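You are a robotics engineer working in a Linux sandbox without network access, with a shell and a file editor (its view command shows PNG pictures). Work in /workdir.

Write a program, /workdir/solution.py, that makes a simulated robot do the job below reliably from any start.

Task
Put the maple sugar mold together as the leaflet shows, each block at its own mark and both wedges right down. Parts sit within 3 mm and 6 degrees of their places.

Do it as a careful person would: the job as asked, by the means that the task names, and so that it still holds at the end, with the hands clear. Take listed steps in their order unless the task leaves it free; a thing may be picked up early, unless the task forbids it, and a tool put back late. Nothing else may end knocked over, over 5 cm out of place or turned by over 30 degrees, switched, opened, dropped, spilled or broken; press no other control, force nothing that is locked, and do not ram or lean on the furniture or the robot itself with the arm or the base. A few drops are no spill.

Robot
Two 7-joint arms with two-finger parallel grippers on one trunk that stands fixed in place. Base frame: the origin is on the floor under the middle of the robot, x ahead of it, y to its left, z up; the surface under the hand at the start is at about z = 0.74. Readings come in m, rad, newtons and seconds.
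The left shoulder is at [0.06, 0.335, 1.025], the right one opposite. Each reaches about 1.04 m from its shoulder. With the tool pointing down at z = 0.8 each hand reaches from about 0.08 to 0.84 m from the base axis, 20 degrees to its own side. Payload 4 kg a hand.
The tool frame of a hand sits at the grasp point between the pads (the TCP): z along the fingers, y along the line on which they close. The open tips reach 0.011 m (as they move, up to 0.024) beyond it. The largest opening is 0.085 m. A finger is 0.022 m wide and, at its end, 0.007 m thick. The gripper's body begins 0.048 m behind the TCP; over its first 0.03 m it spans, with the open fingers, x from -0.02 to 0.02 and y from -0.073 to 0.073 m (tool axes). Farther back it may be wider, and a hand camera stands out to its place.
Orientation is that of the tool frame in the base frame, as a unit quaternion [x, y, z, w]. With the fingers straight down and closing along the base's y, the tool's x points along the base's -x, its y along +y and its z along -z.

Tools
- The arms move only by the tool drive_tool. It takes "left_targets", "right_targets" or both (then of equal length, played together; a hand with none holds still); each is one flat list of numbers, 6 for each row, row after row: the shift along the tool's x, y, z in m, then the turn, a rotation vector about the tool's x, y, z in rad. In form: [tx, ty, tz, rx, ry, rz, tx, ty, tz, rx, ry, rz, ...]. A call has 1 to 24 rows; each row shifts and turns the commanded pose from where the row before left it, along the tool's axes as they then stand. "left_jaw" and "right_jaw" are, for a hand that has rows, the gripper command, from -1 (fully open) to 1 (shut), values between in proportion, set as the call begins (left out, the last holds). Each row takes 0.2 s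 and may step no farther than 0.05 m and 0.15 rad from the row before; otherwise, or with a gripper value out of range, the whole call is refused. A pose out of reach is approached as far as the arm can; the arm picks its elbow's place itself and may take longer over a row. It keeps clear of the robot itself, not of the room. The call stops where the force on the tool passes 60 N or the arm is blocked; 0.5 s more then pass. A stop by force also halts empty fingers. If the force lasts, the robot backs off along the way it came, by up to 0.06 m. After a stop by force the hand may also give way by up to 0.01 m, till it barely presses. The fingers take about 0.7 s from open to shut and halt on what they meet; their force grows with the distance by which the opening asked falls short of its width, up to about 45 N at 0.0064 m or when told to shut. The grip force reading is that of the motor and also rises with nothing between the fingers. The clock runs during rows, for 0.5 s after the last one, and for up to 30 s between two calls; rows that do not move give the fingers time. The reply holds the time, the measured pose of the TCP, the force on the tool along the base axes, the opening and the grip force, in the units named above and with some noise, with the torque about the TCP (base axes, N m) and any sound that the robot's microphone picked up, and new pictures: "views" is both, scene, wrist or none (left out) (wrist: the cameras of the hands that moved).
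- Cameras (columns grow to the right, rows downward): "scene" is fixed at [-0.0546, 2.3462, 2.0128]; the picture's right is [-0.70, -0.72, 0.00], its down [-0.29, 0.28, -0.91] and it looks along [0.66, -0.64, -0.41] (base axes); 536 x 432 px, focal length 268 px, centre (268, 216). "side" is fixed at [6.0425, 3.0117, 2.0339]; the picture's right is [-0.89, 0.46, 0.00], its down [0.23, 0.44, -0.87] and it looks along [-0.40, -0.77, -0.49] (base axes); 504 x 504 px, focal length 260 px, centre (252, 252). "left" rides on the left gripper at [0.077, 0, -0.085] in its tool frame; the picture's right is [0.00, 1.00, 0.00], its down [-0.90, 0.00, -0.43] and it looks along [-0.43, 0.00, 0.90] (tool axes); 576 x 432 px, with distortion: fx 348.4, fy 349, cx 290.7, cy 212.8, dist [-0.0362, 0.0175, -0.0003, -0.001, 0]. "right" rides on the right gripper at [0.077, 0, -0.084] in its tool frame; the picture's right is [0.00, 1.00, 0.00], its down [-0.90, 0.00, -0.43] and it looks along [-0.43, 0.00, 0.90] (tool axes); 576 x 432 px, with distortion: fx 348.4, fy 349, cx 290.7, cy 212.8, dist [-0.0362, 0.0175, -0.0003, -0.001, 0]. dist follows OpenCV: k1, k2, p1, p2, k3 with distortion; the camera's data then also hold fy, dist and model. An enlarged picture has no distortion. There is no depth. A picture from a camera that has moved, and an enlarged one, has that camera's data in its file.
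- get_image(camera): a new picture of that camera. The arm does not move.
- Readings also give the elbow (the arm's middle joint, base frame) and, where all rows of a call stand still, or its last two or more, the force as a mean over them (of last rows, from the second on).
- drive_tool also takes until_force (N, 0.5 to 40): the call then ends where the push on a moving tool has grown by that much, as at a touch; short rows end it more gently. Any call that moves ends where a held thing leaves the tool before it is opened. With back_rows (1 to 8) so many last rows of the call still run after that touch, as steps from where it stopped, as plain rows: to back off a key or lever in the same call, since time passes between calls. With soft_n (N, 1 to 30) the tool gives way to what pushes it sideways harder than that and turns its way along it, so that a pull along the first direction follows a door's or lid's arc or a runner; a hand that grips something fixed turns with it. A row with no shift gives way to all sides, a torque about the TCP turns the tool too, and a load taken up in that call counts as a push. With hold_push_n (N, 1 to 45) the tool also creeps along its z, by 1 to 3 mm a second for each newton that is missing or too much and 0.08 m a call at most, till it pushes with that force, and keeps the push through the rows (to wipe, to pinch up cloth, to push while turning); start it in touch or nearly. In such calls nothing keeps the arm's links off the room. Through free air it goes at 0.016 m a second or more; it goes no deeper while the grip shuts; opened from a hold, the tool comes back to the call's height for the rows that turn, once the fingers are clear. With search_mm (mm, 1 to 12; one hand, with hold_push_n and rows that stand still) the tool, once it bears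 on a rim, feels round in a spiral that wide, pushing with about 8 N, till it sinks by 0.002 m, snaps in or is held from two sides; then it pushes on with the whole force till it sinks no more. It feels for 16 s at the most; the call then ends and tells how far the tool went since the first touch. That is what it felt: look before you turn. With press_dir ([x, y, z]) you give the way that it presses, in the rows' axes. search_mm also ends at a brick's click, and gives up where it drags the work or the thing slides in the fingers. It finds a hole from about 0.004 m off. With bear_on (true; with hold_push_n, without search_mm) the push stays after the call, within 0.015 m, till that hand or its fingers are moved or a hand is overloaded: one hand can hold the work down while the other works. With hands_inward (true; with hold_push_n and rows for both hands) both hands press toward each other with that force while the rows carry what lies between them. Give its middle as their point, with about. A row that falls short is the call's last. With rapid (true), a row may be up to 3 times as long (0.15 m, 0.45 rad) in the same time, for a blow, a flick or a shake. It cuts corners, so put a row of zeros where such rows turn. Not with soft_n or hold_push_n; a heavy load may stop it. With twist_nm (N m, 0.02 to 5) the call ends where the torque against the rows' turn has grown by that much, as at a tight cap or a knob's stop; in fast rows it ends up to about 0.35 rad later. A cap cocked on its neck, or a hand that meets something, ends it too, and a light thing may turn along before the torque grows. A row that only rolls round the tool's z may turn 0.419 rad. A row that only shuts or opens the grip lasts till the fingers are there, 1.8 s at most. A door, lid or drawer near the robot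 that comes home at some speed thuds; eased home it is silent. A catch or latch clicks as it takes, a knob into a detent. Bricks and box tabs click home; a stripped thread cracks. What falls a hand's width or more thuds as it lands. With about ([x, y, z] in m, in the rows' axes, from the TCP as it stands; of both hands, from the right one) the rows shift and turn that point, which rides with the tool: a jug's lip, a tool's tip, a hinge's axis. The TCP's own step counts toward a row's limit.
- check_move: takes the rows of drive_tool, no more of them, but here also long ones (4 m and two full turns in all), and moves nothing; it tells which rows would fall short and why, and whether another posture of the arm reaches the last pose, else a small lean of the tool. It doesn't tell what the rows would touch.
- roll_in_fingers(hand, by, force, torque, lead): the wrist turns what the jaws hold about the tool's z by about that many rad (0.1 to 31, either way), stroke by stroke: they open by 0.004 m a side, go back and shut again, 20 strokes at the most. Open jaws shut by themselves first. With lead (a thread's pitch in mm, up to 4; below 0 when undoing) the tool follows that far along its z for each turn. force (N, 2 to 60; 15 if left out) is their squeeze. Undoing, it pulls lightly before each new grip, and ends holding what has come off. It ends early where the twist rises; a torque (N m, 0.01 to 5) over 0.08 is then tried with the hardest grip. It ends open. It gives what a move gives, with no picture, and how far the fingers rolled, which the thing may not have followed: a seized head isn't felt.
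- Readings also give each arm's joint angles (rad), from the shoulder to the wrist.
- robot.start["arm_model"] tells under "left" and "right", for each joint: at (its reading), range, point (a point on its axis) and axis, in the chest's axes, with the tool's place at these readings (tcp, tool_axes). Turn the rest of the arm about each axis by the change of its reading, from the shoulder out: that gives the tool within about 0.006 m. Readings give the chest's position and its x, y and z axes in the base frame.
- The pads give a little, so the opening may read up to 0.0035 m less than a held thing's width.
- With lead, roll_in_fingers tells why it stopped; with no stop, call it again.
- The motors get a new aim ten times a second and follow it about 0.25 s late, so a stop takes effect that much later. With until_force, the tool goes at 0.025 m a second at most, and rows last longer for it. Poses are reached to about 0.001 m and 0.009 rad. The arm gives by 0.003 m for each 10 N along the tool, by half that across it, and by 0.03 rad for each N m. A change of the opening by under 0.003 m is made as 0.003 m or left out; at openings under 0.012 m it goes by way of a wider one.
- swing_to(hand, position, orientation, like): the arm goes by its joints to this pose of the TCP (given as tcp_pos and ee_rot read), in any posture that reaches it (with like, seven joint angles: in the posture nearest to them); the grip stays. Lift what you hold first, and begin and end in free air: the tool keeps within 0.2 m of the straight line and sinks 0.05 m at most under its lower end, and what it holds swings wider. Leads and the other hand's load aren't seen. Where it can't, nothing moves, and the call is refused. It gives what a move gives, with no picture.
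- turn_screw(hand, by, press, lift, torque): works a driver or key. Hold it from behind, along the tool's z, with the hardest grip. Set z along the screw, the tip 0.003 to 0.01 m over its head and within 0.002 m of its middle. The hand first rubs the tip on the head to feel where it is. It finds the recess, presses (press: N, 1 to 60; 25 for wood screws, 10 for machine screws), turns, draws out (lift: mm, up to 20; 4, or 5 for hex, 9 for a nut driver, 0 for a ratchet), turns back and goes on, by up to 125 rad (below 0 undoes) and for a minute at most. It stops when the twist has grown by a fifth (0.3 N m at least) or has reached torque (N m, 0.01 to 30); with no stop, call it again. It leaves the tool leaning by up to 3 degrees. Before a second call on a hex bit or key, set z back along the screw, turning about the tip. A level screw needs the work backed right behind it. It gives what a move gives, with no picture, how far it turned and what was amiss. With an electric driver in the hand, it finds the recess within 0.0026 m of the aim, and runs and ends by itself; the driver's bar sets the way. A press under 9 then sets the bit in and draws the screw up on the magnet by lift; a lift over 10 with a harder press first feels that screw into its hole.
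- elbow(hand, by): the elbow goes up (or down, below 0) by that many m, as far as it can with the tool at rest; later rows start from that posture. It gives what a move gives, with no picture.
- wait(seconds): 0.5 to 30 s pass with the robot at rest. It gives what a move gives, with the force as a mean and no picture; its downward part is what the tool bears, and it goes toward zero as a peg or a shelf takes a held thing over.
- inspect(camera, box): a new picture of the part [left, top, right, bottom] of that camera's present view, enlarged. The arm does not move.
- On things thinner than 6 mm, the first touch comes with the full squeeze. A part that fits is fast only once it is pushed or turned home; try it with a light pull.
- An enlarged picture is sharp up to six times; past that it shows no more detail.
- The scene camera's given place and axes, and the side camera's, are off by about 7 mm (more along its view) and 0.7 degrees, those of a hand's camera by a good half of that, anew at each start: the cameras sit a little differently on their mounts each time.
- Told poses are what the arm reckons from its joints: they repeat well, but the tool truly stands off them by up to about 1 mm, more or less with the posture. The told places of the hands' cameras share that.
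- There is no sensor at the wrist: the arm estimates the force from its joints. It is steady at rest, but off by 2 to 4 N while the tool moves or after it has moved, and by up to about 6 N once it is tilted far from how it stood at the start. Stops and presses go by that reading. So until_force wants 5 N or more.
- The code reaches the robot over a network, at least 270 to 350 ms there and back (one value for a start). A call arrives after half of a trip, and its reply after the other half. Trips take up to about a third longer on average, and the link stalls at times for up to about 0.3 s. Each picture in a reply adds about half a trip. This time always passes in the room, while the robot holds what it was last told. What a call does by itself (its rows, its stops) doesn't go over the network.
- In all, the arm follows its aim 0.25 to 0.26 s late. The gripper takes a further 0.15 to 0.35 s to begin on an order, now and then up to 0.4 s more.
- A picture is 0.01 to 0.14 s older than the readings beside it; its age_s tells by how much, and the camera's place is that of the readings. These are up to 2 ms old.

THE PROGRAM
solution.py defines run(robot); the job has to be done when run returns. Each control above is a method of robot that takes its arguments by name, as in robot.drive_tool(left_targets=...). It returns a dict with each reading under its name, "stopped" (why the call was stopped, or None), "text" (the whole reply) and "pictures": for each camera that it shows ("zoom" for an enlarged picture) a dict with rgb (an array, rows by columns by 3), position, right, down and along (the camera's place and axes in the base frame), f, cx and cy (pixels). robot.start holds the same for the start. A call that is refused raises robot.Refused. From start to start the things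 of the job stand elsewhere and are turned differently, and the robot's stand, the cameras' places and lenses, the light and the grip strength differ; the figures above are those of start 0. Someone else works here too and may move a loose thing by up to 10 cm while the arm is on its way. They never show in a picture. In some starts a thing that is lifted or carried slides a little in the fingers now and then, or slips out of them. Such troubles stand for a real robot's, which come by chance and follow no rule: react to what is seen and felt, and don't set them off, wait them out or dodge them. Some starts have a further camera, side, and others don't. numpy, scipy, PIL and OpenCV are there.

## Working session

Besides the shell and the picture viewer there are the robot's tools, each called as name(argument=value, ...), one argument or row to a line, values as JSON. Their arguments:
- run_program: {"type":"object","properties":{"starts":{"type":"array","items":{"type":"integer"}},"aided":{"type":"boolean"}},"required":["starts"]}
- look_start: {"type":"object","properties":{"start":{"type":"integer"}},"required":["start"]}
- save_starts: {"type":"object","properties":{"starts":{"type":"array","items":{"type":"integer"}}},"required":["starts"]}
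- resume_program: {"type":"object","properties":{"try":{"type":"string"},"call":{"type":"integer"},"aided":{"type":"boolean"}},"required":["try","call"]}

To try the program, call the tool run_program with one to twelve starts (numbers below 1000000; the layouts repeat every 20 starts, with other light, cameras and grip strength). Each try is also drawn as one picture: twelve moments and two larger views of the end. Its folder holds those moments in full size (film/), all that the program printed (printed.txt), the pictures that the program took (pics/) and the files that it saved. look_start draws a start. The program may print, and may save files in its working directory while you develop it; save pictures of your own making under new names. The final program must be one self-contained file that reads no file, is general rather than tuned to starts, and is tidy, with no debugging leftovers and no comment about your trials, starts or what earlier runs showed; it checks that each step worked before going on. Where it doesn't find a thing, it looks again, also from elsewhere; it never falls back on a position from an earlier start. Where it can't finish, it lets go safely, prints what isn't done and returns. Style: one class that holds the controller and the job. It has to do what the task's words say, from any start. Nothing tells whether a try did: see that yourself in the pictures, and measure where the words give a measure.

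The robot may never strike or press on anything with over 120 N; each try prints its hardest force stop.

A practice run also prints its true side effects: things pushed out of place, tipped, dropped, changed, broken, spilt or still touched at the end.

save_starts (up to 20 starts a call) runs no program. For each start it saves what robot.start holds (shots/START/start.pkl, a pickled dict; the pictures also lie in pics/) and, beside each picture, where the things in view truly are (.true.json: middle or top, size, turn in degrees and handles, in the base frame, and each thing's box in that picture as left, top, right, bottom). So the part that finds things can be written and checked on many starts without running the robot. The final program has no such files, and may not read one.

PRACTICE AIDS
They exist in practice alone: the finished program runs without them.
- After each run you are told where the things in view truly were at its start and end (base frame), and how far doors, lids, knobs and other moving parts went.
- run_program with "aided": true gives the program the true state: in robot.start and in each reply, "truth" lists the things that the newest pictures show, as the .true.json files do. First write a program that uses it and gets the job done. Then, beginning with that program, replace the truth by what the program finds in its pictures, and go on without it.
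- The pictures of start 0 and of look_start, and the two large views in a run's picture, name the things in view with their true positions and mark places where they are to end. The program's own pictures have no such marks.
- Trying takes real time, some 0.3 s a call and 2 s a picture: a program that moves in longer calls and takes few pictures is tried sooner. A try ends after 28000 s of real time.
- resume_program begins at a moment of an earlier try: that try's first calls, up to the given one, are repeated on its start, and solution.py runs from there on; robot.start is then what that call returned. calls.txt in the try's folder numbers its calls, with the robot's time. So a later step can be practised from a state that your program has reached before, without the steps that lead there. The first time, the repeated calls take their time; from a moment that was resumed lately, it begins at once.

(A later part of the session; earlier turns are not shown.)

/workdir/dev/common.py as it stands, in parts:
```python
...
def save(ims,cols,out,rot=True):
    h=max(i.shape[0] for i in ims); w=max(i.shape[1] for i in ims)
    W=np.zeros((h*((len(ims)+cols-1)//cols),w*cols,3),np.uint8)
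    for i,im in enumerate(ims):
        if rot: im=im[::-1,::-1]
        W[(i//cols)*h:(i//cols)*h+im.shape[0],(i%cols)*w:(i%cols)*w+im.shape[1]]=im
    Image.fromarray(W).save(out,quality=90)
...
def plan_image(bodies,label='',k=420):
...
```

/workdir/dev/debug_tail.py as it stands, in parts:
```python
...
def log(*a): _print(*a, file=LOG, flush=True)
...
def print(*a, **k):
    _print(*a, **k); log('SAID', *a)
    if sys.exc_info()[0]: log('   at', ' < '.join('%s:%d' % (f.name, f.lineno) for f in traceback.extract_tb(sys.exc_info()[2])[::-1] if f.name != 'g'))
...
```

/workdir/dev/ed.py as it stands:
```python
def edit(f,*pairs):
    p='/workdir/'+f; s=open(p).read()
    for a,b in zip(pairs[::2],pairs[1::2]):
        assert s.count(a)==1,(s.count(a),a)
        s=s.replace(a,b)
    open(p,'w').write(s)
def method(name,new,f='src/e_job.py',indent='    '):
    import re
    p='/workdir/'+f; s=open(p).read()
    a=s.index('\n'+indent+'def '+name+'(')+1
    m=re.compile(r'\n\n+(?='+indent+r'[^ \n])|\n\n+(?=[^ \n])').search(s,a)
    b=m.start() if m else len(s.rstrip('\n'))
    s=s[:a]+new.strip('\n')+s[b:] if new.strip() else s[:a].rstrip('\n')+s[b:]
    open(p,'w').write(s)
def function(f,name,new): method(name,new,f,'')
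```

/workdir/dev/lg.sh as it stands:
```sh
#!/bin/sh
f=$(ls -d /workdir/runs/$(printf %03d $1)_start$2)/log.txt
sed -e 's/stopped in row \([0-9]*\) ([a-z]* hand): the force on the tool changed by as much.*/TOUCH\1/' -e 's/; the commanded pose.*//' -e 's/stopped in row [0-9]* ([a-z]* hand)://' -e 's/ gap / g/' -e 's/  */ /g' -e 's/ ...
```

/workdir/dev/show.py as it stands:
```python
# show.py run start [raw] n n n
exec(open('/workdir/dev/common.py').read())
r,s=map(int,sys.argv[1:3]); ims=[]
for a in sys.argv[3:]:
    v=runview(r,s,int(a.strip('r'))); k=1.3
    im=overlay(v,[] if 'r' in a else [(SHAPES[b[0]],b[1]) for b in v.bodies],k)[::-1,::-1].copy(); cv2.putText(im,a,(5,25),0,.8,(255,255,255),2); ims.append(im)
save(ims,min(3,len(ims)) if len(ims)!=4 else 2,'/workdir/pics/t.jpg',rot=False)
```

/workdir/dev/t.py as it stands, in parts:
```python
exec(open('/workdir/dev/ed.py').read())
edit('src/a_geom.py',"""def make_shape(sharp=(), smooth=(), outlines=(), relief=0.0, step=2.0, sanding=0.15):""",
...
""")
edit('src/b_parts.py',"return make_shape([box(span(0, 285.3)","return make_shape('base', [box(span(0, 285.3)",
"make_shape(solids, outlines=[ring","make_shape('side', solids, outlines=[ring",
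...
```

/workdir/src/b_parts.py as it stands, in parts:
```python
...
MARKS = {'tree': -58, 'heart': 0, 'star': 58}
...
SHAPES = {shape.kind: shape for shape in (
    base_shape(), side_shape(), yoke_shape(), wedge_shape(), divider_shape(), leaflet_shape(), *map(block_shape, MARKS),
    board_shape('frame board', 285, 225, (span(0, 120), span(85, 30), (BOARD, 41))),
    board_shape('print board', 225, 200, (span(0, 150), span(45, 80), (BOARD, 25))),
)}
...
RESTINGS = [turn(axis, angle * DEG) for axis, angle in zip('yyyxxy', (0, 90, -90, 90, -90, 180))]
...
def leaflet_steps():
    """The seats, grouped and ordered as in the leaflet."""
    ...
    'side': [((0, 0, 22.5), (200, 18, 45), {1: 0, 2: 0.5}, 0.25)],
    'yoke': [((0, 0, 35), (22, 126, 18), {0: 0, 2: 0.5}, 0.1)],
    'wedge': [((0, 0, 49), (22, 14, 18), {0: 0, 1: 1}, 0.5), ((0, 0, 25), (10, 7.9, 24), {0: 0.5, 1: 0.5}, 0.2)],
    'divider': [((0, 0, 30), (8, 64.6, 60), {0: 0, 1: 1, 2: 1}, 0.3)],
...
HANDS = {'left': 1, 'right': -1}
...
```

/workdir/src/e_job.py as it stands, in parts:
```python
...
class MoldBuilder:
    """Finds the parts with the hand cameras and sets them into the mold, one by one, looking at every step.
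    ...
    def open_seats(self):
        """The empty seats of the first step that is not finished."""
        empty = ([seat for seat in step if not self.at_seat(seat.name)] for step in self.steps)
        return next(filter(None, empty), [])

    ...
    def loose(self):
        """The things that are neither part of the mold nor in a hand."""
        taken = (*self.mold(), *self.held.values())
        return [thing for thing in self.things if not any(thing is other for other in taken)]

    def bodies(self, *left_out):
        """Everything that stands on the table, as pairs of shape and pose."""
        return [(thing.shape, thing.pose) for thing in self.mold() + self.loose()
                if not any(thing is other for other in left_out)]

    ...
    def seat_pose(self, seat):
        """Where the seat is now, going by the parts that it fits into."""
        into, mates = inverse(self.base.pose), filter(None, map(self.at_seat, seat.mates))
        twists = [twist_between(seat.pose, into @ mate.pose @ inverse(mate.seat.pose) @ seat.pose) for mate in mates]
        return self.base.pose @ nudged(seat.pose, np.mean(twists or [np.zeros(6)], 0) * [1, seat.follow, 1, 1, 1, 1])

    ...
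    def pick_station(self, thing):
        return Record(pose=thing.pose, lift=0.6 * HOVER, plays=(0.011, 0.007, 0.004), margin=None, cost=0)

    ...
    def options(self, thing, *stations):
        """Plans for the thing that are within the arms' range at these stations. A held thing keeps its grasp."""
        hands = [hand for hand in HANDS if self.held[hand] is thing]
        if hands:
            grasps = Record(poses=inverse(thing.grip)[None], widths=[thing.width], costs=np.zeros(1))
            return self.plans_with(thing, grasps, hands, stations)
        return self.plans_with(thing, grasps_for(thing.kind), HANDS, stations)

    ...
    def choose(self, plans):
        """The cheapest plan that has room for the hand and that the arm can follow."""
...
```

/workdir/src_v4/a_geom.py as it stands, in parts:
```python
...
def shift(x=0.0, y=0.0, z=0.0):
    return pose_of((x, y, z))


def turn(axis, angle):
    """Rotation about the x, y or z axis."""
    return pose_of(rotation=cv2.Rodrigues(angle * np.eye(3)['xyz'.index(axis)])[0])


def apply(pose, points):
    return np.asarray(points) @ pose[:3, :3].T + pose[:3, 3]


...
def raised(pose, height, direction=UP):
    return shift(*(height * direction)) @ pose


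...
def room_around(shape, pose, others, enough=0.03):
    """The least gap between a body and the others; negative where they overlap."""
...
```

```bash
cd /workdir && dev/lg.sh 25 101 | awk '/CHECKPOINT 162/,/CHECKPOINT 259/' | cut -c1-260 | uniq -c | head -60
```

```text
      1 CHECKPOINT 162
      1 CHOOSE star right ['star block'] cost 1.14 tip [0. -0. 4.5] dir [0. -0. -1.] w 48 [70. 58.] lean [0. 0.] of 1566 0.2s
      1  drive t297 r 14 err [-0.7 -0.47 0.61 -0. -0.12 -0.19] F [-0.4 0.1 1. ] g70.8 q [-0.7 1.2 -1.5 1.8 -2. -1.4 2.1] est -0.1 el [0.36 -0.58 1.19] 
      1  pic 32 right
      1 SAID Setback: the star is not where it was.
      1  at see_thing:1282 < hover_over:1472 < grasp:1494 < fetch:1532 < advance:1745 < build:1761
      1 CHECKPOINT 168
      1 RECOVER
      1  drive t301 r 6 err [-0.53 -0.8 0.6 -0.02 0.02 -0.05] F [0.3 -0.2 0.2] g70.8 
      1  drive t306 r 18 err [0. -0.29 0.39 -0.18 0.06 0.03] F [0.2 0.1 0.1] g85.3 q [-0.9 0.7 -1.3 1.7 -2.5 -1.2 0.5] est -2.0 el [0.21 -0.54 1.36] 
      1  pic 33 right
      1  CHECK right (row 14: joint 6, 7 at its end (1 is at the shoulder); short by 0.004 m and 0.244 rad; another posture of the arm reaches the last pose) of 20
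      1  CHECK right (row 14: joint 6, 7 at its end (1 is at the shoulder); short by 0.005 m and 0.297 rad; another posture of the arm reaches the last pose) of 21
      1  CHECK right (row 15: joint 6, 7 at its end (1 is at the shoulder); short by 0.003 m and 0.209 rad; another posture of the arm reaches the last pose) of 21
      1  CHECK right (row 17: joint 6, 7 at its end (1 is at the shoulder); short by 0.003 m and 0.192 rad; another posture of the arm reaches the last pose) of 23
      1  CHECK right (row 16: joint 6, 7 at its end (1 is at the shoulder); short by 0.004 m and 0.279 rad; another posture of the arm reaches the last pose) of 23
      1  CHECK right (row 14: joint 6, 7 at its end (1 is at the shoulder); short by 0.005 m and 0.262 rad; another posture of the arm reaches the last pose) of 20
      1  CHECK right (row 14: joint 6, 7 at its end (1 is at the shoulder); short by 0.005 m and 0.279 rad; another posture of the arm reaches the last pose) of 21
      1  CHECK right (row 15: joint 6, 7 at its end (1 is at the shoulder); short by 0.004 m and 0.227 rad; another posture of the arm reaches the last pose) of 21
      1  CHECK right (row 17: joint 6, 7 at its end (1 is at the shoulder); short by 0.003 m and 0.209 rad; another posture of the arm reaches the last pose) of 23
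      1  CHECK right (row 16: joint 6, 7 at its end (1 is at the shoulder); short by 0.004 m and 0.262 rad; another posture of the arm reaches the last pose) of 23
      1  CHECK right (row 14: joint 6, 7 at its end (1 is at the shoulder); short by 0.002 m and 0.14 rad; another posture of the arm reaches the last pose) of 20
      1  CHECK right (row 14: joint 6, 7 at its end (1 is at the shoulder); short by 0.003 m and 0.209 rad; another posture of the arm reaches the last pose) of 20
      1  CHECK right (row 15: joint 6, 7 at its end (1 is at the shoulder); short by 0.001 m and 0.087 rad; another posture of the arm reaches the last pose) of 21
      1  CHECK right (row 18: joint 6, 7 at its end (1 is at the shoulder); short by 0.003 m and 0.297 rad; another posture of the arm reaches the last pose) of 23
      1  CHECK right (row 16: joint 6, 7 at its end (1 is at the shoulder); short by 0.002 m and 0.157 rad; another posture of the arm reaches the last pose) of 22
      1  CHECK right (row 14: joint 6, 7 at its end (1 is at the shoulder); short by 0.002 m and 0.157 rad; another posture of the arm reaches the last pose) of 20
      1  CHECK right (row 14: joint 6, 7 at its end (1 is at the shoulder); short by 0.003 m and 0.209 rad; another posture of the arm reaches the last pose) of 20
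      1  CHECK right (row 15: joint 6, 7 at its end (1 is at the shoulder); short by 0.002 m and 0.105 rad; another posture of the arm reaches the last pose) of 21
      1  CHECK right (row 17: joint 6, 7 at its end (1 is at the shoulder); short by 0.001 m and 0.052 rad; another posture of the arm reaches the last pose) of 23
      1  CHECK right (row 16: joint 6, 7 at its end (1 is at the shoulder); short by 0.002 m and 0.175 rad; another posture of the arm reaches the last pose) of 22
      1  CHECK right (row 14: joint 6, 7 at its end (1 is at the shoulder); short by 0.003 m and 0.244 rad; another posture of the arm reaches the last pose) of 19
      1  CHECK right (row 14: joint 6, 7 at its end (1 is at the shoulder); short by 0.001 m and 0.105 rad; another posture of the arm reaches the last pose) of 20
      1  CHECK right (row 15: joint 6, 7 at its end (1 is at the shoulder); short by 0.002 m and 0.175 rad; another posture of the arm reaches the last pose) of 20
      1  CHECK right (row 17: joint 6, 7 at its end (1 is at the shoulder); short by 0.002 m and 0.07 rad; another posture of the arm reaches the last pose) of 22
      1  CHECK right (row 17: joint 6, 7 at its end (1 is at the shoulder); short by 0.003 m and 0.314 rad; another posture of the arm reaches the last pose) of 22
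      1  CHECK right (row 14: joint 6, 7 at its end (1 is at the shoulder); short by 0.005 m and 0.279 rad; another posture of the arm reaches the last pose) of 19
      1  CHECK right (row 14: joint 6, 7 at its end (1 is at the shoulder); short by 0.002 m and 0.14 rad; another posture of the arm reaches the last pose) of 20
      1  CHECK right (row 15: joint 6, 7 at its end (1 is at the shoulder); short by 0.003 m and 0.209 rad; another posture of the arm reaches the last pose) of 20
      1  CHECK right (row 17: joint 6, 7 at its end (1 is at the shoulder); short by 0.001 m and 0.14 rad; another posture of the arm reaches the last pose) of 22
      1  CHECK right (row 16: joint 6, 7 at its end (1 is at the shoulder); short by 0.001 m and 0.087 rad; another posture of the arm reaches the last pose) of 22
      1  CHECK right (row 15: joint 6, 7 at its end (1 is at the shoulder); short by 0.002 m and 0.157 rad; another posture of the arm reaches the last pose) of 20
      1  CHECK right (row 14: joint 6, 7 at its end (1 is at the shoulder); short by 0.002 m and 0.122 rad; another posture of the arm reaches the last pose) of 20
      1  CHECK right (row 16: joint 6, 7 at its end (1 is at the shoulder); short by 0.001 m and 0.07 rad; another posture of the arm reaches the last pose) of 21
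      1  CHECK right (row 19: joint 6, 7 at its end (1 is at the shoulder); short by 0.0 m and 0.052 rad; another posture of the arm reaches the last pose) of 23
      1  CHECK right (row 17: joint 6, 7 at its end (1 is at the shoulder); short by 0.004 m and 0.279 rad; another posture of the arm reaches the last pose) of 22
      1  CHECK right (row 15: joint 6, 7 at its end (1 is at the shoulder); short by 0.005 m and 0.244 rad; another posture of the arm reaches the last pose) of 20
      1  CHECK right (row 14: joint 6, 7 at its end (1 is at the shoulder); short by 0.004 m and 0.192 rad; another posture of the arm reaches the last pose) of 20
      1  CHECK right (row 16: joint 6, 7 at its end (1 is at the shoulder); short by 0.002 m and 0.14 rad; another posture of the arm reaches the last pose) of 21
      1  CHECK right (row 19: joint 6, 7 at its end (1 is at the shoulder); short by 0.002 m and 0.192 rad; another posture of the arm reaches the last pose) of 23
      1  CHECK right (row 16: joint 6, 7 at its end (1 is at the shoulder); short by 0.001 m and 0.105 rad; another posture of the arm reaches the last pose) of 22
      1  CHECK right (row 14: joint 6, 7 at its end (1 is at the shoulder); short by 0.009 m and 0.314 rad; another posture of the arm reaches the last pose) of 16
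      1  CHECK right (row 14: joint 6, 7 at its end (1 is at the shoulder); short by 0.004 m and 0.157 rad; another posture of the arm reaches the last pose) of 17
      1  CHECK right (row 15: joint 6, 7 at its end (1 is at the shoulder); short by 0.006 m and 0.262 rad; another posture of the arm reaches the last pose) of 17
      1  CHECK right (row 17: joint 6, 7 at its end (1 is at the shoulder); short by 0.004 m and 0.209 rad; another posture of the arm reaches the last pose) of 19
      1  CHECK right (row 16: joint 6, 7 at its end (1 is at the shoulder); short by 0.003 m and 0.122 rad; another posture of the arm reaches the last pose) of 19
      1  CHECK right (row 13: joint 6, 7 at its end (1 is at the shoulder); short by 0.002 m and 0.07 rad; another posture of the arm reaches the last pose) of 16
      1  CHECK right (row 14: joint 6, 7 at its end (1 is at the shoulder); short by 0.005 m and 0.209 rad; another posture of the arm reaches the last pose) of 17
      1  CHECK right (row 15: joint 6, 7 at its end (1 is at the shoulder); short by 0.006 m and 0.279 rad; another posture of the arm reaches the last pose) of 17
      1  CHECK right (row 17: joint 6, 7 at its end (1 is at the shoulder); short by 0.004 m and 0.244 rad; another posture of the arm reaches the last pose) of 19
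```

```bash
cd /workdir && dev/lg.sh 25 101 | awk '/CHECKPOINT 117/,/CHECKPOINT 168/' | grep -E " q |CHOOSE|CHECKPOINT" | cut -c1-200; python - <<'E'
import re,glob
for f in sorted(glob.glob('runs/02[0-5]_*/log.txt')):
    n=0;tot=0;first=None
    for l in open(f):
        m=re.search(r' q \[([^\]]*)\]',l)
        if m:
            q=list(map(float,m.group(1).split())); tot+=1
            if q[5]<0 or abs(q[4])>1.7:
                n+=1; first=first or l.strip()[:20]+str(q)
    if n: print(f,n,tot,first)
E
```

```text
CHECKPOINT 117
CHOOSE none of 0 0.0s
 drive t219 l 14 err [-0.21 -0.13 -0.49 0.1 0.07 0.19] F [0.2 0.9 0.4] g48.1 q [0.2 1.5 -0.9 0.5 -0.4 1.2 1.5] est 1.6 el [0.47 0.26 1.06] 
 drive t227 r 24 err [0.57 -0.39 -0.26 0.23 0.03 0.04] F [2.6 0.1 2.4] g69.9 q [-0.7 1.3 -0.7 0.9 -0.4 1.8 0.3] est 0.5 el [0.37 -0.58 1.15] 
 drive t229 r 7 err [0.01 -0.79 -0.42 0.04 0.04 -0.03] F [1.9 -0.8 1.2] g69.9 q [-0.9 1.4 -0.8 1.3 -0.7 1.3 0.4] est 0.7 el [0.32 -0.65 1.1 ] 
 drive t248 l 19 err [-0.4 0.6 -0.4 -0.19 -0.13 0.06] F [0.5 0. 0.4] g60.0 q [-0.9 0.1 -0.8 1.8 0.1 1.2 2.1] est 2.2 el [0.09 0.38 1.44] 
CHECKPOINT 140
CHOOSE tree right ['tree block'] cost 1.35 tip [0.24 -0.69 1.65] dir [-0.01 -0.01 -1. ] w 54 [64.] lean [1.] of 1 0.0s
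 drive t256 r 22 err [-0.95 -0.77 -0.11 0.02 -0.18 0.17] F [-0.3 -1.1 1.1] g53.6 q [0.3 1.2 -1.1 0.9 -2.1 -1.5 0.5] est -2.2 el [0.44 -0.22 1.18] 
CHECKPOINT 162
CHOOSE star right ['star block'] cost 1.14 tip [0. -0. 4.5] dir [0. -0. -1.] w 48 [70. 58.] lean [0. 0.] of 1566 0.2s
 drive t297 r 14 err [-0.7 -0.47 0.61 -0. -0.12 -0.19] F [-0.4 0.1 1. ] g70.8 q [-0.7 1.2 -1.5 1.8 -2. -1.4 2.1] est -0.1 el [0.36 -0.58 1.19] 
CHECKPOINT 168
CHECKPOINT 1175
CHOOSE none of 0 0.0s
 drive t1726 r 24 err [-0.33 0.32 -0.22 -0.1 0.09 -0.05] F [0. 1.1 0.9] g79.2 q [-0.5 0.4 -0.8 1.7 0.4 1.3 0.6] est 0.9 el [0.2 -0.41 1.42] 
 drive t1729 r 9 err [0.1 -0.3 -0.7 0.09 -0.06 0.1 ] F [-0.7 -0.6 0.4] g79.2 q [-1.2 0.2 -1.1 1.8 0.2 1.2 2. ] est 2.2 el [0.08 -0.41 1.44] 
CHOOSE divider right [] cost 3.84 tip [0.7 -18.45 30. ] dir [0.97 0.26 0. ] w 60 [82.] lean [6.] of 1 0.0s
 drive t1736 r 24 err [1.04 0.06 -0.58 0.06 -0.05 -0.12] F [-1.2 -0.8 0.1] g82.4 q [0.3 0.6 -0.2 1.4 0.2 1.1 -1.8] est -1.6 el [0.28 -0.26 1.38] 
CHECKPOINT 1186
CHOOSE none of 0 0.0s
 drive t1746 r 24 err [-0.12 -0.06 0.59 0.05 0. 0.2 ] F [0. 1. 0.4] g82.4 q [-0.9 0.3 -1. 1.8 0.2 1.2 1.3] est 1.5 el [0.12 -0.42 1.43] 
CHOOSE divider right [] cost 5.12 tip [1.5 0. 36. ] dir [1. 0. 0.] w 65 [79.] lean [19.] of 1 0.0s
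 drive t1753 r 14 err [0.14 -0.26 -0.26 -0.08 -0.12 -0.21] F [-1.6 0. -0.1] g79.2 q [0.4 1. -0.9 0.9 0.9 1.7 2.1] est 2.4 el [0.4 -0.2 1.24] 
CHECKPOINT 1196
 drive t1760 r 24 err [0.97 0.48 0.71 0.26 -0.01 -0.21] F [-0.8 -1.1 0. ] g85.3 q [0.1 0.7 -0.5 1.2 0.2 1.2 -0.4] est -0.2 el [0.34 -0.3 1.34] 
 drive t1764 r 15 err [0.83 -0.3 -0.51 -0.13 -0.19 0.04] F [-1.4 1.7 0.1] g85.3 q [0.4 0.6 -0. 1.3 -0. 1.2 -2. ] est -2.0 el [0.29 -0.25 1.37] 
 drive t1772 r 24 err [0.34 -0.25 0.03 0.02 0.1 -0.01] F [-1.3 -0.8 -0.1] g85.3 q [-0. 0.8 -0.8 1.3 0.5 1.1 0.5] est 0.9 el [0.35 -0.34 1.33] 
 drive t1776 r 16 err [0.51 -0.07 -0.15 0.08 0.23 -0.04] F [-0.7 -1.5 1.7] g85.3 q [0.2 1.2 -1.1 0.6 0.7 1.9 2.4] est 2.8 el [0.44 -0.25 1.19] 
 drive t1781 r 11 err [0.48 -0.18 0.39 0.27 -0.15 0.03] F [-1.7 0.8 0.4] g85.3 q [0.2 0.8 -1. 1.2 0.7 1.4 1.3] est 1.8 el [0.36 -0.27 1.31] 
 drive t1815 r 14 err [-0.1 0.1 -0.2 0.06 0.09 0.1 ] F [-1.1 0.5 0.1] g85.3 q [-1.3 0.3 -1.3 1.8 0.3 1.3 1.8] est 2.2 el [0.08 -0.46 1.43] 
 drive t1818 r 10 err [0.64 0.49 -0.26 0.13 0.44 -0.03] F [-1.1 -0.6 1. ] g85.3 q [-0.7 0.7 -1.3 1.4 0.6 1.6 2.4] est 2.9 el [0.26 -0.51 1.35] 
 drive t1823 r 10 err [0.05 0.4 0.01 -0.03 -0.08 0.07] F [-0.3 -0.3 -0.9] g85.3 q [-0.1 0.7 -1.3 1.5 0.8 1.3 2.1] est 2.6 el [0.32 -0.35 1.35] 
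 drive t1828 r 11 err [0.37 -0.68 0.22 0. -0.02 -0.01] F [0.5 0.4 0.9] g85.3 q [0.3 1. -1. 0.5 0.6 1.8 1.8] est 2.0 el [0.41 -0.23 1.24] 
 drive t1833 r 10 err [0.87 0.38 0.03 -0.24 0.03 0.03] F [-0.3 -0.8 0.5] g85.3 q [0.4 1. -0.8 0.7 0.6 1.6 0.8] est 1.0 el [0.38 -0.2 1.27] 
 drive t1838 r 9 err [-0.45 -0.32 -0.23 0.19 -0. -0.04] F [-0.6 0.3 0.6] g85.3 q [-0.2 0.7 -0.9 1.2 0.6 1.5 1.3] est 1.6 el [0.32 -0.4 1.35] 
 drive t1842 r 9 err [0. 0.2 -0.7 -0.09 0.06 -0.06] F [-0.1 0.4 0.1] g85.3 q [-1.3 0.3 -1.3 1.8 0.3 1.2 1.9] est 2.2 el [0.08 -0.45 1.43] 
 drive t1845 l 10 err [-0.15 0.59 -0.1 0.1 0.08 -0.33] F [-1.3 1.5 1.3] g85.3 q [0.2 0.4 0.4 1.3 -0.2 1.5 3.1] est 2.9 el [0.24 0.3 1.4 ] 
 drive t1850 l 10 err [0.47 -0.09 -0.19 0.05 0.1 0.09] F [-0.5 1.5 1.4] g85.3 q [0.8 0.4 0.1 1.5 0. 1.1 2.7] est 2.6 el [0.18 0.22 1.42] 
 drive t1855 l 11 err [0.24 0.76 0.35 0. -0.27 -0.12] F [-1.1 1.9 2. ] g85.3 q [0.6 0.9 0.2 0.6 -0.4 1.7 2.1] est 2.0 el [0.33 0.16 1.29] 
 drive t1860 l 10 err [-0.29 -0.14 -0.56 0.2 -0.16 -0.06] F [-1.1 1.3 2.1] g85.3 q [0.8 1. 0.4 0.5 -0.4 1.7 1.1] est 1.0 el [0.32 0.09 1.25] 
 drive t1865 l 10 err [0.25 0.28 -0.56 -0.29 -0.03 -0.03] F [-0.5 0.2 0.6] g85.3 q [0.6 0.5 0.5 1.3 -0.1 1.4 1.8] est 1.6 el [0.23 0.23 1.4 ] 
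 drive t1900 l 9 err [-1.1 -0.4 -0.4 -0.19 -0.13 0.31] F [0.3 0.3 1.2] g85.3 q [0.3 0.1 0.6 1.9 -0.1 1.2 2.3] est 2.2 el [0.1 0.32 1.44] 
 drive t1903 r 10 err [0.16 0.21 -0.77 -0.05 0.11 -0.05] F [-1. 0.5 0.5] g85.3 q [-0.7 0.8 -1.2 1.3 0.4 1.7 2.1] est 2.7 el [0.27 -0.51 1.34] 
 drive t1907 r 9 err [-0.05 -0.22 -0.37 -0.02 -0.02 -0.13] F [-1.1 0.3 0.7] g85.3 q [-0.4 1. -1. 0.7 0.8 1.7 2.3] est 2.6 el [0.39 -0.47 1.25] 
 drive t1913 r 12 err [-0.16 0.03 0.57 -0.06 -0.35 0.08] F [-1.4 -0.1 1.2] g85.3 q [0.1 0.9 -1.1 1. 0.8 1.5 2.1] est 2.5 el [0.39 -0.3 1.28] 
 drive t1920 r 24 err [0.05 -0.38 0.96 0.28 -0.05 -0. ] F [0. 0.1 0.3] g85.3 q [0.3 0.6 -0.4 1.3 0.2 1.3 -0.8] est -0.6 el [0.28 -0.27 1.38] 
 drive t1924 r 14 err [-0.35 0.44 0.63 0.15 -0.12 0.14] F [-0.1 1. 0.5] g85.3 q [0.6 0.4 -0. 1.5 0. 1.2 -2.5] est -2.4 el [0.21 -0.24 1.41] 
 drive t1932 r 24 err [0.24 0.18 0.35 0.18 0.04 -0.16] F [-0.3 -1. 0.4] g85.3 q [0.2 0.5 -0.8 1.7 0.4 0.9 0. ] est 0.4 el [0.24 -0.31 1.4 ] 
 drive t1938 r 13 err [-0.6 -0.4 0.06 -0.11 0.1 0.04] F [-0.5 0. -0.2] g85.3 q [-0.6 0.6 -0.8 1.3 0.3 1.4 1.1] est 1.4 el [0.24 -0.47 1.38] 
 drive t1943 r 8 err [-0.7 0.3 0.1 0.06 0.09 -0.06] F [-1.4 -0.1 2.2] g85.3 q [-1.3 0.3 -1.2 1.8 0.3 1.2 1.9] est 2.2 el [0.08 -0.44 1.43] 
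 drive t1946 l 10 err [0.18 -0.37 -0.21 -0.03 0.23 -0.14] F [0.3 1.4 0.9] g85.3 q [0.2 0.5 0.5 1.4 -0.3 1.7 2.9] est 2.7 el [0.25 0.3 1.4 ] 
 drive t1951 l 9 err [-0.55 -0.18 -0.46 0.22 0.01 0.19] F [-0.4 0.7 1.4] g85.3 q [0.1 0.9 0.5 0.8 -0.4 1.6 2.8] est 2.6 el [0.38 0.3 1.3 ] 
 drive t1956 l 11 err [-0.26 -0.28 -0.36 0.19 0.1 0.01] F [-1.1 1.8 1.6] g85.3 q [0.7 0.8 0.4 0.9 -0.2 1.4 2.7] est 2.5 el [0.3 0.15 1.32] 
 drive t1964 l 24 err [0.01 0.2 -0.71 -0.28 -0.13 -0.16] F [0. 1.5 2.7] g85.3 q [1.1 0.8 1.1 1.3 -0.7 1.5 -0.1] est -0.6 el [0.19 0.07 1.33] 
 drive t1967 l 14 err [-0.29 -0.23 -0.66 -0.2 -0.27 0.07] F [-0.6 1.5 0.9] g85.3 q [1.4 0.9 1.6 1.5 -0.9 1.6 -1.7] est -2.5 el [0.13 0. 1.28] 
 drive t1975 l 24 err [1.04 0.88 0.27 -0.16 -0.26 -0.21] F [-1.9 1.4 2.5] g85.3 q [1.3 0.5 0.9 1.6 -0.6 1. 0.9] est 0.4 el [0.13 0.13 1.39] 
 drive t1981 l 13 err [0.52 0.47 -0.87 -0.23 0.15 0.25] F [-0.4 0.2 1.1] g85.3 q [0.4 0.6 0.9 1.4 -0.5 1.4 1.7] est 1.4 el [0.27 0.26 1.38] 
CHECKPOINT 1310
CHECKPOINT 1310
 drive t2019 l 24 err [0.69 0.88 -0.6 -0.1 -0.28 0.14] F [-0.9 1.2 1.9] g85.3 q [0.6 0.9 1.6 1.6 -0.9 1.6 -0.8] est -1.6 el [0.35 0.16 1.28] 
 drive t2028 l 24 err [-0.11 -0.37 0.02 -0.01 -0.15 -0. ] F [-0.3 2.4 1.6] g85.3 q [0.4 0.6 1. 1.6 -0.7 1.2 1.5] est 1.0 el [0.27 0.25 1.38] 
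 drive t2032 l 16 err [-0.01 -0.44 -0.3 -0.11 0.03 -0.24] F [-0.6 1. 2.4] g85.3 q [0. 0.7 0.4 1.1 -0.3 1.7 3. ] est 2.8 el [0.35 0.32 1.33] 
 drive t2037 l 11 err [-0.29 -0.25 -0.34 -0.15 -0.32 -0.17] F [0.1 1.9 1.7] g85.3 q [0.5 0.5 0.6 1.6 -0.2 1.2 2. ] est 1.8 el [0.24 0.24 1.39] 
CHECKPOINT 1324
CHOOSE none of 0 0.0s
 drive t2062 l 7 err [-0.4 -0.1 0. -0.16 0.03 0.15] F [-0.5 1.4 2.4] g85.3 q [0.3 0.1 0.7 1.9 -0.1 1.2 2.3] est 2.2 el [0.1 0.32 1.44] 
CHOOSE divider left [] cost 1.98 tip [0. 21.27 31.57] dir [0. -0.87 0.5 ] w 8 [30.] lean [11.] of 1 0.0s
 drive t2068 l 24 err [0.47 -0.45 -1.05 0.3 0.13 0.34] F [-1.3 1.7 1.8] g30.4 q [0.8 0.7 1. 1.4 -0.5 1.5 -0.9] est -1.4 el [0.27 0.13 1.33] 
CHECKPOINT 1334
CHOOSE none of 0 0.0s
 drive t2078 l 24 err [0.12 -0.3 0.48 0.13 -0.12 0.04] F [-0.3 1.2 1.1] g30.4 q [0.4 0.1 0.6 1.9 -0.1 1.2 1.8] est 1.7 el [0.11 0.32 1.44] 
CHOOSE divider left [] cost 1.74 tip [0. 17.01 20.18] dir [0. -0.87 0.5 ] w 8 [30.] lean [12.] of 1 0.0s
 drive t2084 l 10 err [0.36 -0.71 0.09 0.09 -0.2 -0.08] F [-0.1 1. 2.6] g30.4 q [0.5 0.7 0.5 1.2 -0.4 1.5 1.5] est 1.3 el [0.3 0.19 1.34] 
CHECKPOINT 1344
 drive t2091 l 24 err [0.46 -0.25 0.2 -0.1 0.03 0.29] F [-1.9 0.5 2.1] g85.3 q [0.9 0.8 1.3 1.6 -0.8 1.4 -1. ] est -1.6 el [0.24 0.1 1.33] 
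 drive t2100 l 24 err [0.61 -0.21 0.59 0. -0.18 -0.2 ] F [-0.3 2.7 3.1] g85.3 q [0.6 0.5 0.7 1.6 -0.5 1.1 1.3] est 1.0 el [0.22 0.22 1.4 ] 
 drive t2104 l 16 err [0.52 -0.09 0.2 -0.13 -0. 0.07] F [-0.8 1.7 2. ] g85.3 q [0.4 0.8 0.2 1. -0.2 1.7 2.9] est 2.8 el [0.33 0.24 1.33] 
 drive t2110 l 11 err [-0.3 0.31 0.46 -0.1 -0.03 -0.01] F [-0.6 1.5 1.9] g85.3 q [0.8 0.5 0.4 1.5 -0.2 1.2 2. ] est 1.8 el [0.21 0.19 1.39] 
CHECKPOINT 1358
 drive t2145 l 11 err [-0.1 0.5 1. 0.13 -0.19 -0.36] F [-1.8 1.4 1.5] g85.3 q [0.3 0.1 0.7 1.9 -0.1 1.2 2.3] est 2.2 el [0.1 0.32 1.44] 
CHOOSE divider right ['divider after the star'] cost 1.20 tip [0. 6. 41.5] dir [0. -0. -1.] w 8 [22. 18.] lean [0. 0.] of 1600 0.1s
 drive t2151 r 24 err [-0.16 0.58 0.82 -0.04 0.19 -0.06] F [-0.5 -0.7 -0.8] g21.5 q [0.5 0.7 -0.3 1.4 0.2 1.1 -2. ] est -1.8 el [0.29 -0.22 1.36] 
 drive t2170 r 24 err [0.61 -0.46 -0.39 0.23 0.05 0.05] F [0.7 0.6 0.4] g22.0 q [-1.1 0.3 -1.2 1.9 0.3 1.2 1.3] est 1.6 el [0.11 -0.45 1.42] 
runs/025_start101/log.txt 9 208 drive t256 r 22 err [0.3, 1.2, -1.1, 0.9, -2.1, -1.5, 0.5]
```

```bash
cd /workdir && dev/lg.sh 25 105 | grep -v -E "drive|offset|CHECK " | tail -75 | head -45 | cut -c1-200
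```

```text
CHECKPOINT 572
CHOOSE none of 0 0.0s
PASS 1.7s none
CHOOSE none of 473 0.7s
SAID Setback: the yoke cannot be gripped where it lies.
 at fetch:1531 < advance:1745 < build:1761
CHECKPOINT 574
RECOVER
 pic 117 left
 pic 118 left
 pic 119 left
 check ter the star None 0.96 81 [-0.1 -0.1 -1.1] [0.4 0.2 -0.9]
STOCK 4s missing {} lost False table 0.7395
CHECKPOINT 588
CHOOSE none of 0 0.0s
PASS 1.9s none
CHOOSE none of 459 0.7s
SAID Setback: the yoke cannot be gripped where it lies.
 at fetch:1531 < advance:1745 < build:1761
CHECKPOINT 590
RECOVER
 pic 120 left
 pic 121 left
 pic 122 left
 check ter the star None 0.94 70 [-0.2 0.1 -1.1] [0.2 0.2 -1. ]
STOCK 3s missing {} lost False table 0.7395
SURVEY
 pic 123 right
 pic 124 right
 pic 125 right
 pic 126 right
 pic 127 right
 pic 128 left
 pic 129 left
 pic 130 left
 pic 131 left
 pic 132 left
STOCK 16s missing {} lost False table 0.7395
 + wedge [719.55 343.57 781.35] [-99. -0. 0.] 
 + wedge [707.08 274.59 781.72] [-99. -0. 0.] 
 + yoke [615.45 126.75 751.22] [159. 90. 84.] 
CHECKPOINT 648
CHOOSE none of 0 0.0s
PASS 1.8s none
CHOOSE none of 460 0.6s
```

```bash
cd /workdir && python dev/show.py 25 105 117r 118 119r 120r
```

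```text
(no output)
```

View /workdir/pics/t.jpg

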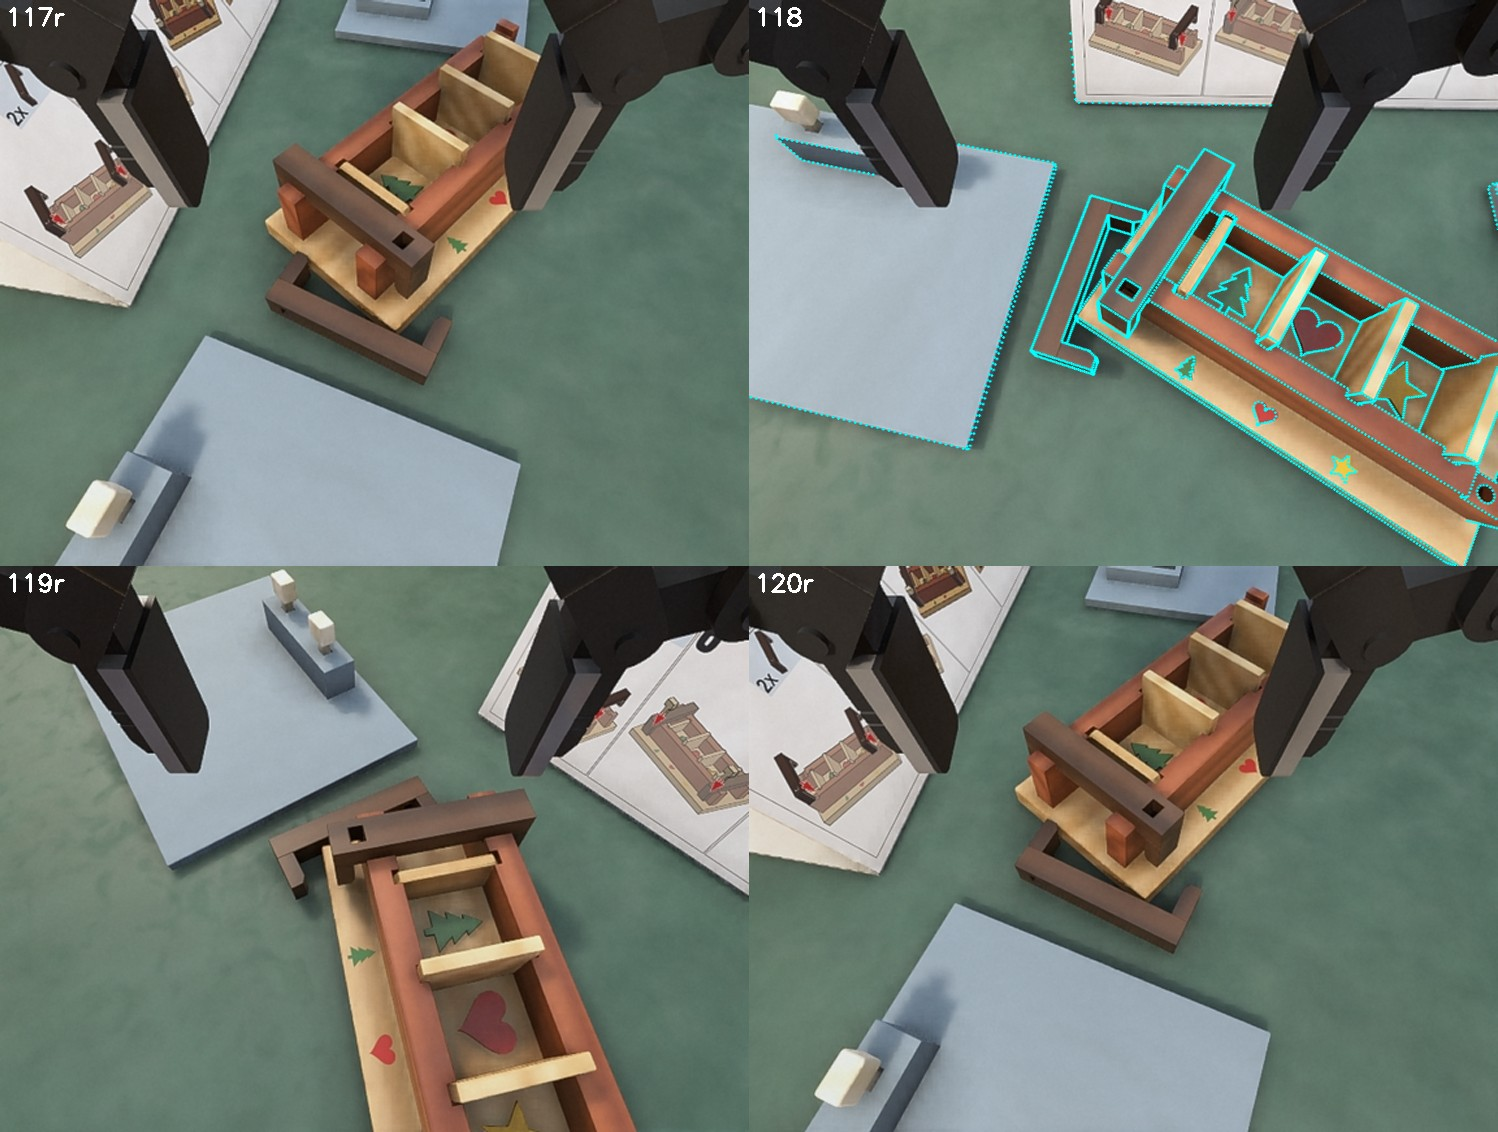

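```bash
cd /workdir && for f in runs/0{1,2}*_start*/log.txt; do if ! grep -q "^DROP" $f; then n=$(grep -c "slipped out" $f); if [ $n -gt 0 ]; then echo $f $n; grep -B3 -A1 "slipped out" $f | grep -E "slipped| at " | cut -c1-150; fi; fi; done; ls -d runs/* | wc -l
```

```text
runs/014_start8/log.txt 3
    raise RuntimeError(f'the {thing.kind} slipped out of the {hand} hand')
RuntimeError: the heart slipped out of the left hand
SAID CRASH RuntimeError('the heart slipped out of the left hand')
runs/014_start9/log.txt 3
    raise RuntimeError(f'the {thing.kind} slipped out of the {hand} hand')
RuntimeError: the yoke slipped out of the left hand
SAID CRASH RuntimeError('the yoke slipped out of the left hand')
runs/015_start2/log.txt 3
SAID Setback: the heart slipped out of the left hand.
   at check_holds:937 < drive:948 < travel:1028 < insert:1457 < set_in:1478 < deliver:1410 < advance:1560 < build:1571
SAID Setback: the yoke slipped out of the left hand.
   at check_holds:937 < drive:948 < lift:1376 < fetch:1402 < advance:1564 < build:1571
SAID Setback: the wedge slipped out of the right hand.
   at check_holds:937 < drive:948 < lift:1376 < fetch:1402 < advance:1564 < build:1571
runs/015_start9/log.txt 3
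SAID Setback: the star slipped out of the right hand.
   at check_holds:937 < drive:948 < travel:1028 < insert:1457 < set_in:1478 < deliver:1410 < advance:1560 < build:1571
SAID Setback: the yoke slipped out of the left hand.
   at check_holds:937 < drive:948 < travel:1028 < insert:1457 < set_in:1478 < deliver:1410 < advance:1560 < build:1571
SAID Setback: the wedge slipped out of the left hand.
   at check_holds:937 < drive:948 < travel:1028 < insert:1457 < set_in:1478 < deliver:1410 < advance:1560 < build:1571
runs/017_start9/log.txt 2
SAID Setback: the yoke slipped out of the left hand.
   at check_holds:956 < drive:967 < travel:1047 < insert:1498 < set_in:1523 < deliver:1445 < advance:1625 < build:1648
SAID Setback: the yoke slipped out of the right hand.
   at check_holds:956 < drive:967 < travel:1047 < insert:1498 < set_in:1523 < deliver:1445 < advance:1625 < build:1648
runs/018_start2/log.txt 2
SAID Setback: the side slipped out of the left hand.
   at check_holds:956 < drive:967 < travel:1047 < insert:1498 < set_in:1523 < deliver:1445 < advance:1625 < build:1648
SAID Setback: the divider slipped out of the right hand.
   at check_holds:956 < drive:967 < travel:1047 < insert:1498 < set_in:1523 < deliver:1445 < advance:1625 < build:1648
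runs/020_start4/log.txt 2
SAID Setback: the divider slipped out of the right hand.
   at check_holds:986 < drive:998 < try_travel:1095 < travel:1101 < insert:1565 < set_in:1590 < deliver:1512 < advance:1692 < build:1715
SAID Setback: the wedge slipped out of the left hand.
   at check_holds:986 < drive:998 < try_travel:1095 < travel:1101 < insert:1565 < set_in:1590 < deliver:1512 < advance:1692 < build:1715
65
```

```bash
cd /workdir && cat > dev/ungrip.py <<'E'
exec(open('/workdir/dev/common.py').read())
def load_job(f):
    job=MoldBuilder.__new__(MoldBuilder); state,_,_=pickle.load(open(f,'rb')); vars(job).update(state); job.steps=leaflet_steps()
    seats={s.name:s for s in itertools.chain(*job.steps)}
    for t in job.things: t.shape=SHAPES[t.kind]; t.seat=t.seat and seats[t.seat.name]
    job.park=lambda h:None; job.can_work_at=lambda *a:True
    return job
if __name__=='__main__':
    rng=np.random.default_rng(1); files=sorted(glob.glob('/workdir/runs/021_*/state*.pkl')); tally={}; bad=[]
    while sum(v[0] for v in tally.values())<int(sys.argv[1]):
        f=files[rng.integers(len(files))]; job=load_job(f)
        held=[t for t in job.held.values() if t]
        if not held or not job.open_seats(): continue
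        t=held[0]; job.held=dict.fromkeys(HANDS)
        goal=job.seat_pose(job.open_seats()[0])[:3,3]; u=rng.random()
        p=t.pose[:3,3]*(1-u)+goal*u+rng.normal(size=3)*.03
        r=RESTINGS[rng.integers(6)]; c=apply(r,t.shape.corners)
        if np.ptp(c[:,2])>0.05 : continue
        others=job.bodies(t)
        for h in (0,.011):
            pose=shift(p[0],p[1],job.table+h-c[:,2].min())@turn('z',rng.uniform(-3.14,3.14))@shift(*-(c.min(0)+c.max(0))/2*[1,1,0])@r
            if room_around(t.shape,raised(pose,.002),others)>0 and (h==0 or room_around(t.shape,raised(pose,-.003),others)<0): break
        else: continue
        t.pose=pose
        plan=job.choose(job.options(t,job.pick_station(t)))
        k=tally.setdefault(t.kind if t.kind not in MARKS else 'block',[0,0]); k[0]+=1; k[1]+=plan is None
        if plan is None: bad.append((f,[i for i,x in enumerate(job.things) if x is t][0],pose))
    print(tally); pickle.dump(bad,open('/workdir/dev/bad.pkl','wb'))
E
time python dev/ungrip.py 400
```

```text
{'block': [110, 0], 'wedge': [165, 8], 'yoke': [61, 0], 'divider': [31, 0], 'side': [33, 0]}
real	0m57.957s
user	0m57.777s
sys	0m0.143s
```

```bash
cd /workdir && cp -r src src_v5 && python - <<'E'
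exec(open('dev/ed.py').read())
edit('src/b_parts.py',"""    'yoke': [((0, 0, 35), (22, 126, 18), {0: 0, 2: 0.5}, 0.1)],
""","""    'yoke': [((0, 0, 35), (22, 126, 18), {0: 0, 2: 0.5}, 0.1),
             *(((0, y, 15), (22, 12, 18), {1: 3}, 0.1) for y in (-57, 57))],
""")
E
cat > dev/ungrip2.py <<'E'
exec(open('/workdir/dev/ungrip.py').read().split("if __name__")[0])
job=load_job('/workdir/runs/025_start105/state648.pkl')
t=[t for t in job.loose() if t.kind=='yoke'][0]
p=job.choose(job.options(t,job.pick_station(t))); print(p and (p.cost,p.width,p.openings,p.grasp))
ims=[]
for f,i,pose in pickle.load(open('/workdir/dev/bad.pkl','rb')):
    job=load_job(f); job.things[i].pose=pose; job.held=dict.fromkeys(HANDS)
    ims.append(plan_image([(t.kind,t.pose) for t in job.things if t is not job.things[i]]+[(job.things[i].kind,pose)],'',600))
save(ims[:9],3,'/workdir/pics/t.jpg',rot=False)
E
python dev/ungrip2.py
```

```text
None
```

View /workdir/pics/t.jpg

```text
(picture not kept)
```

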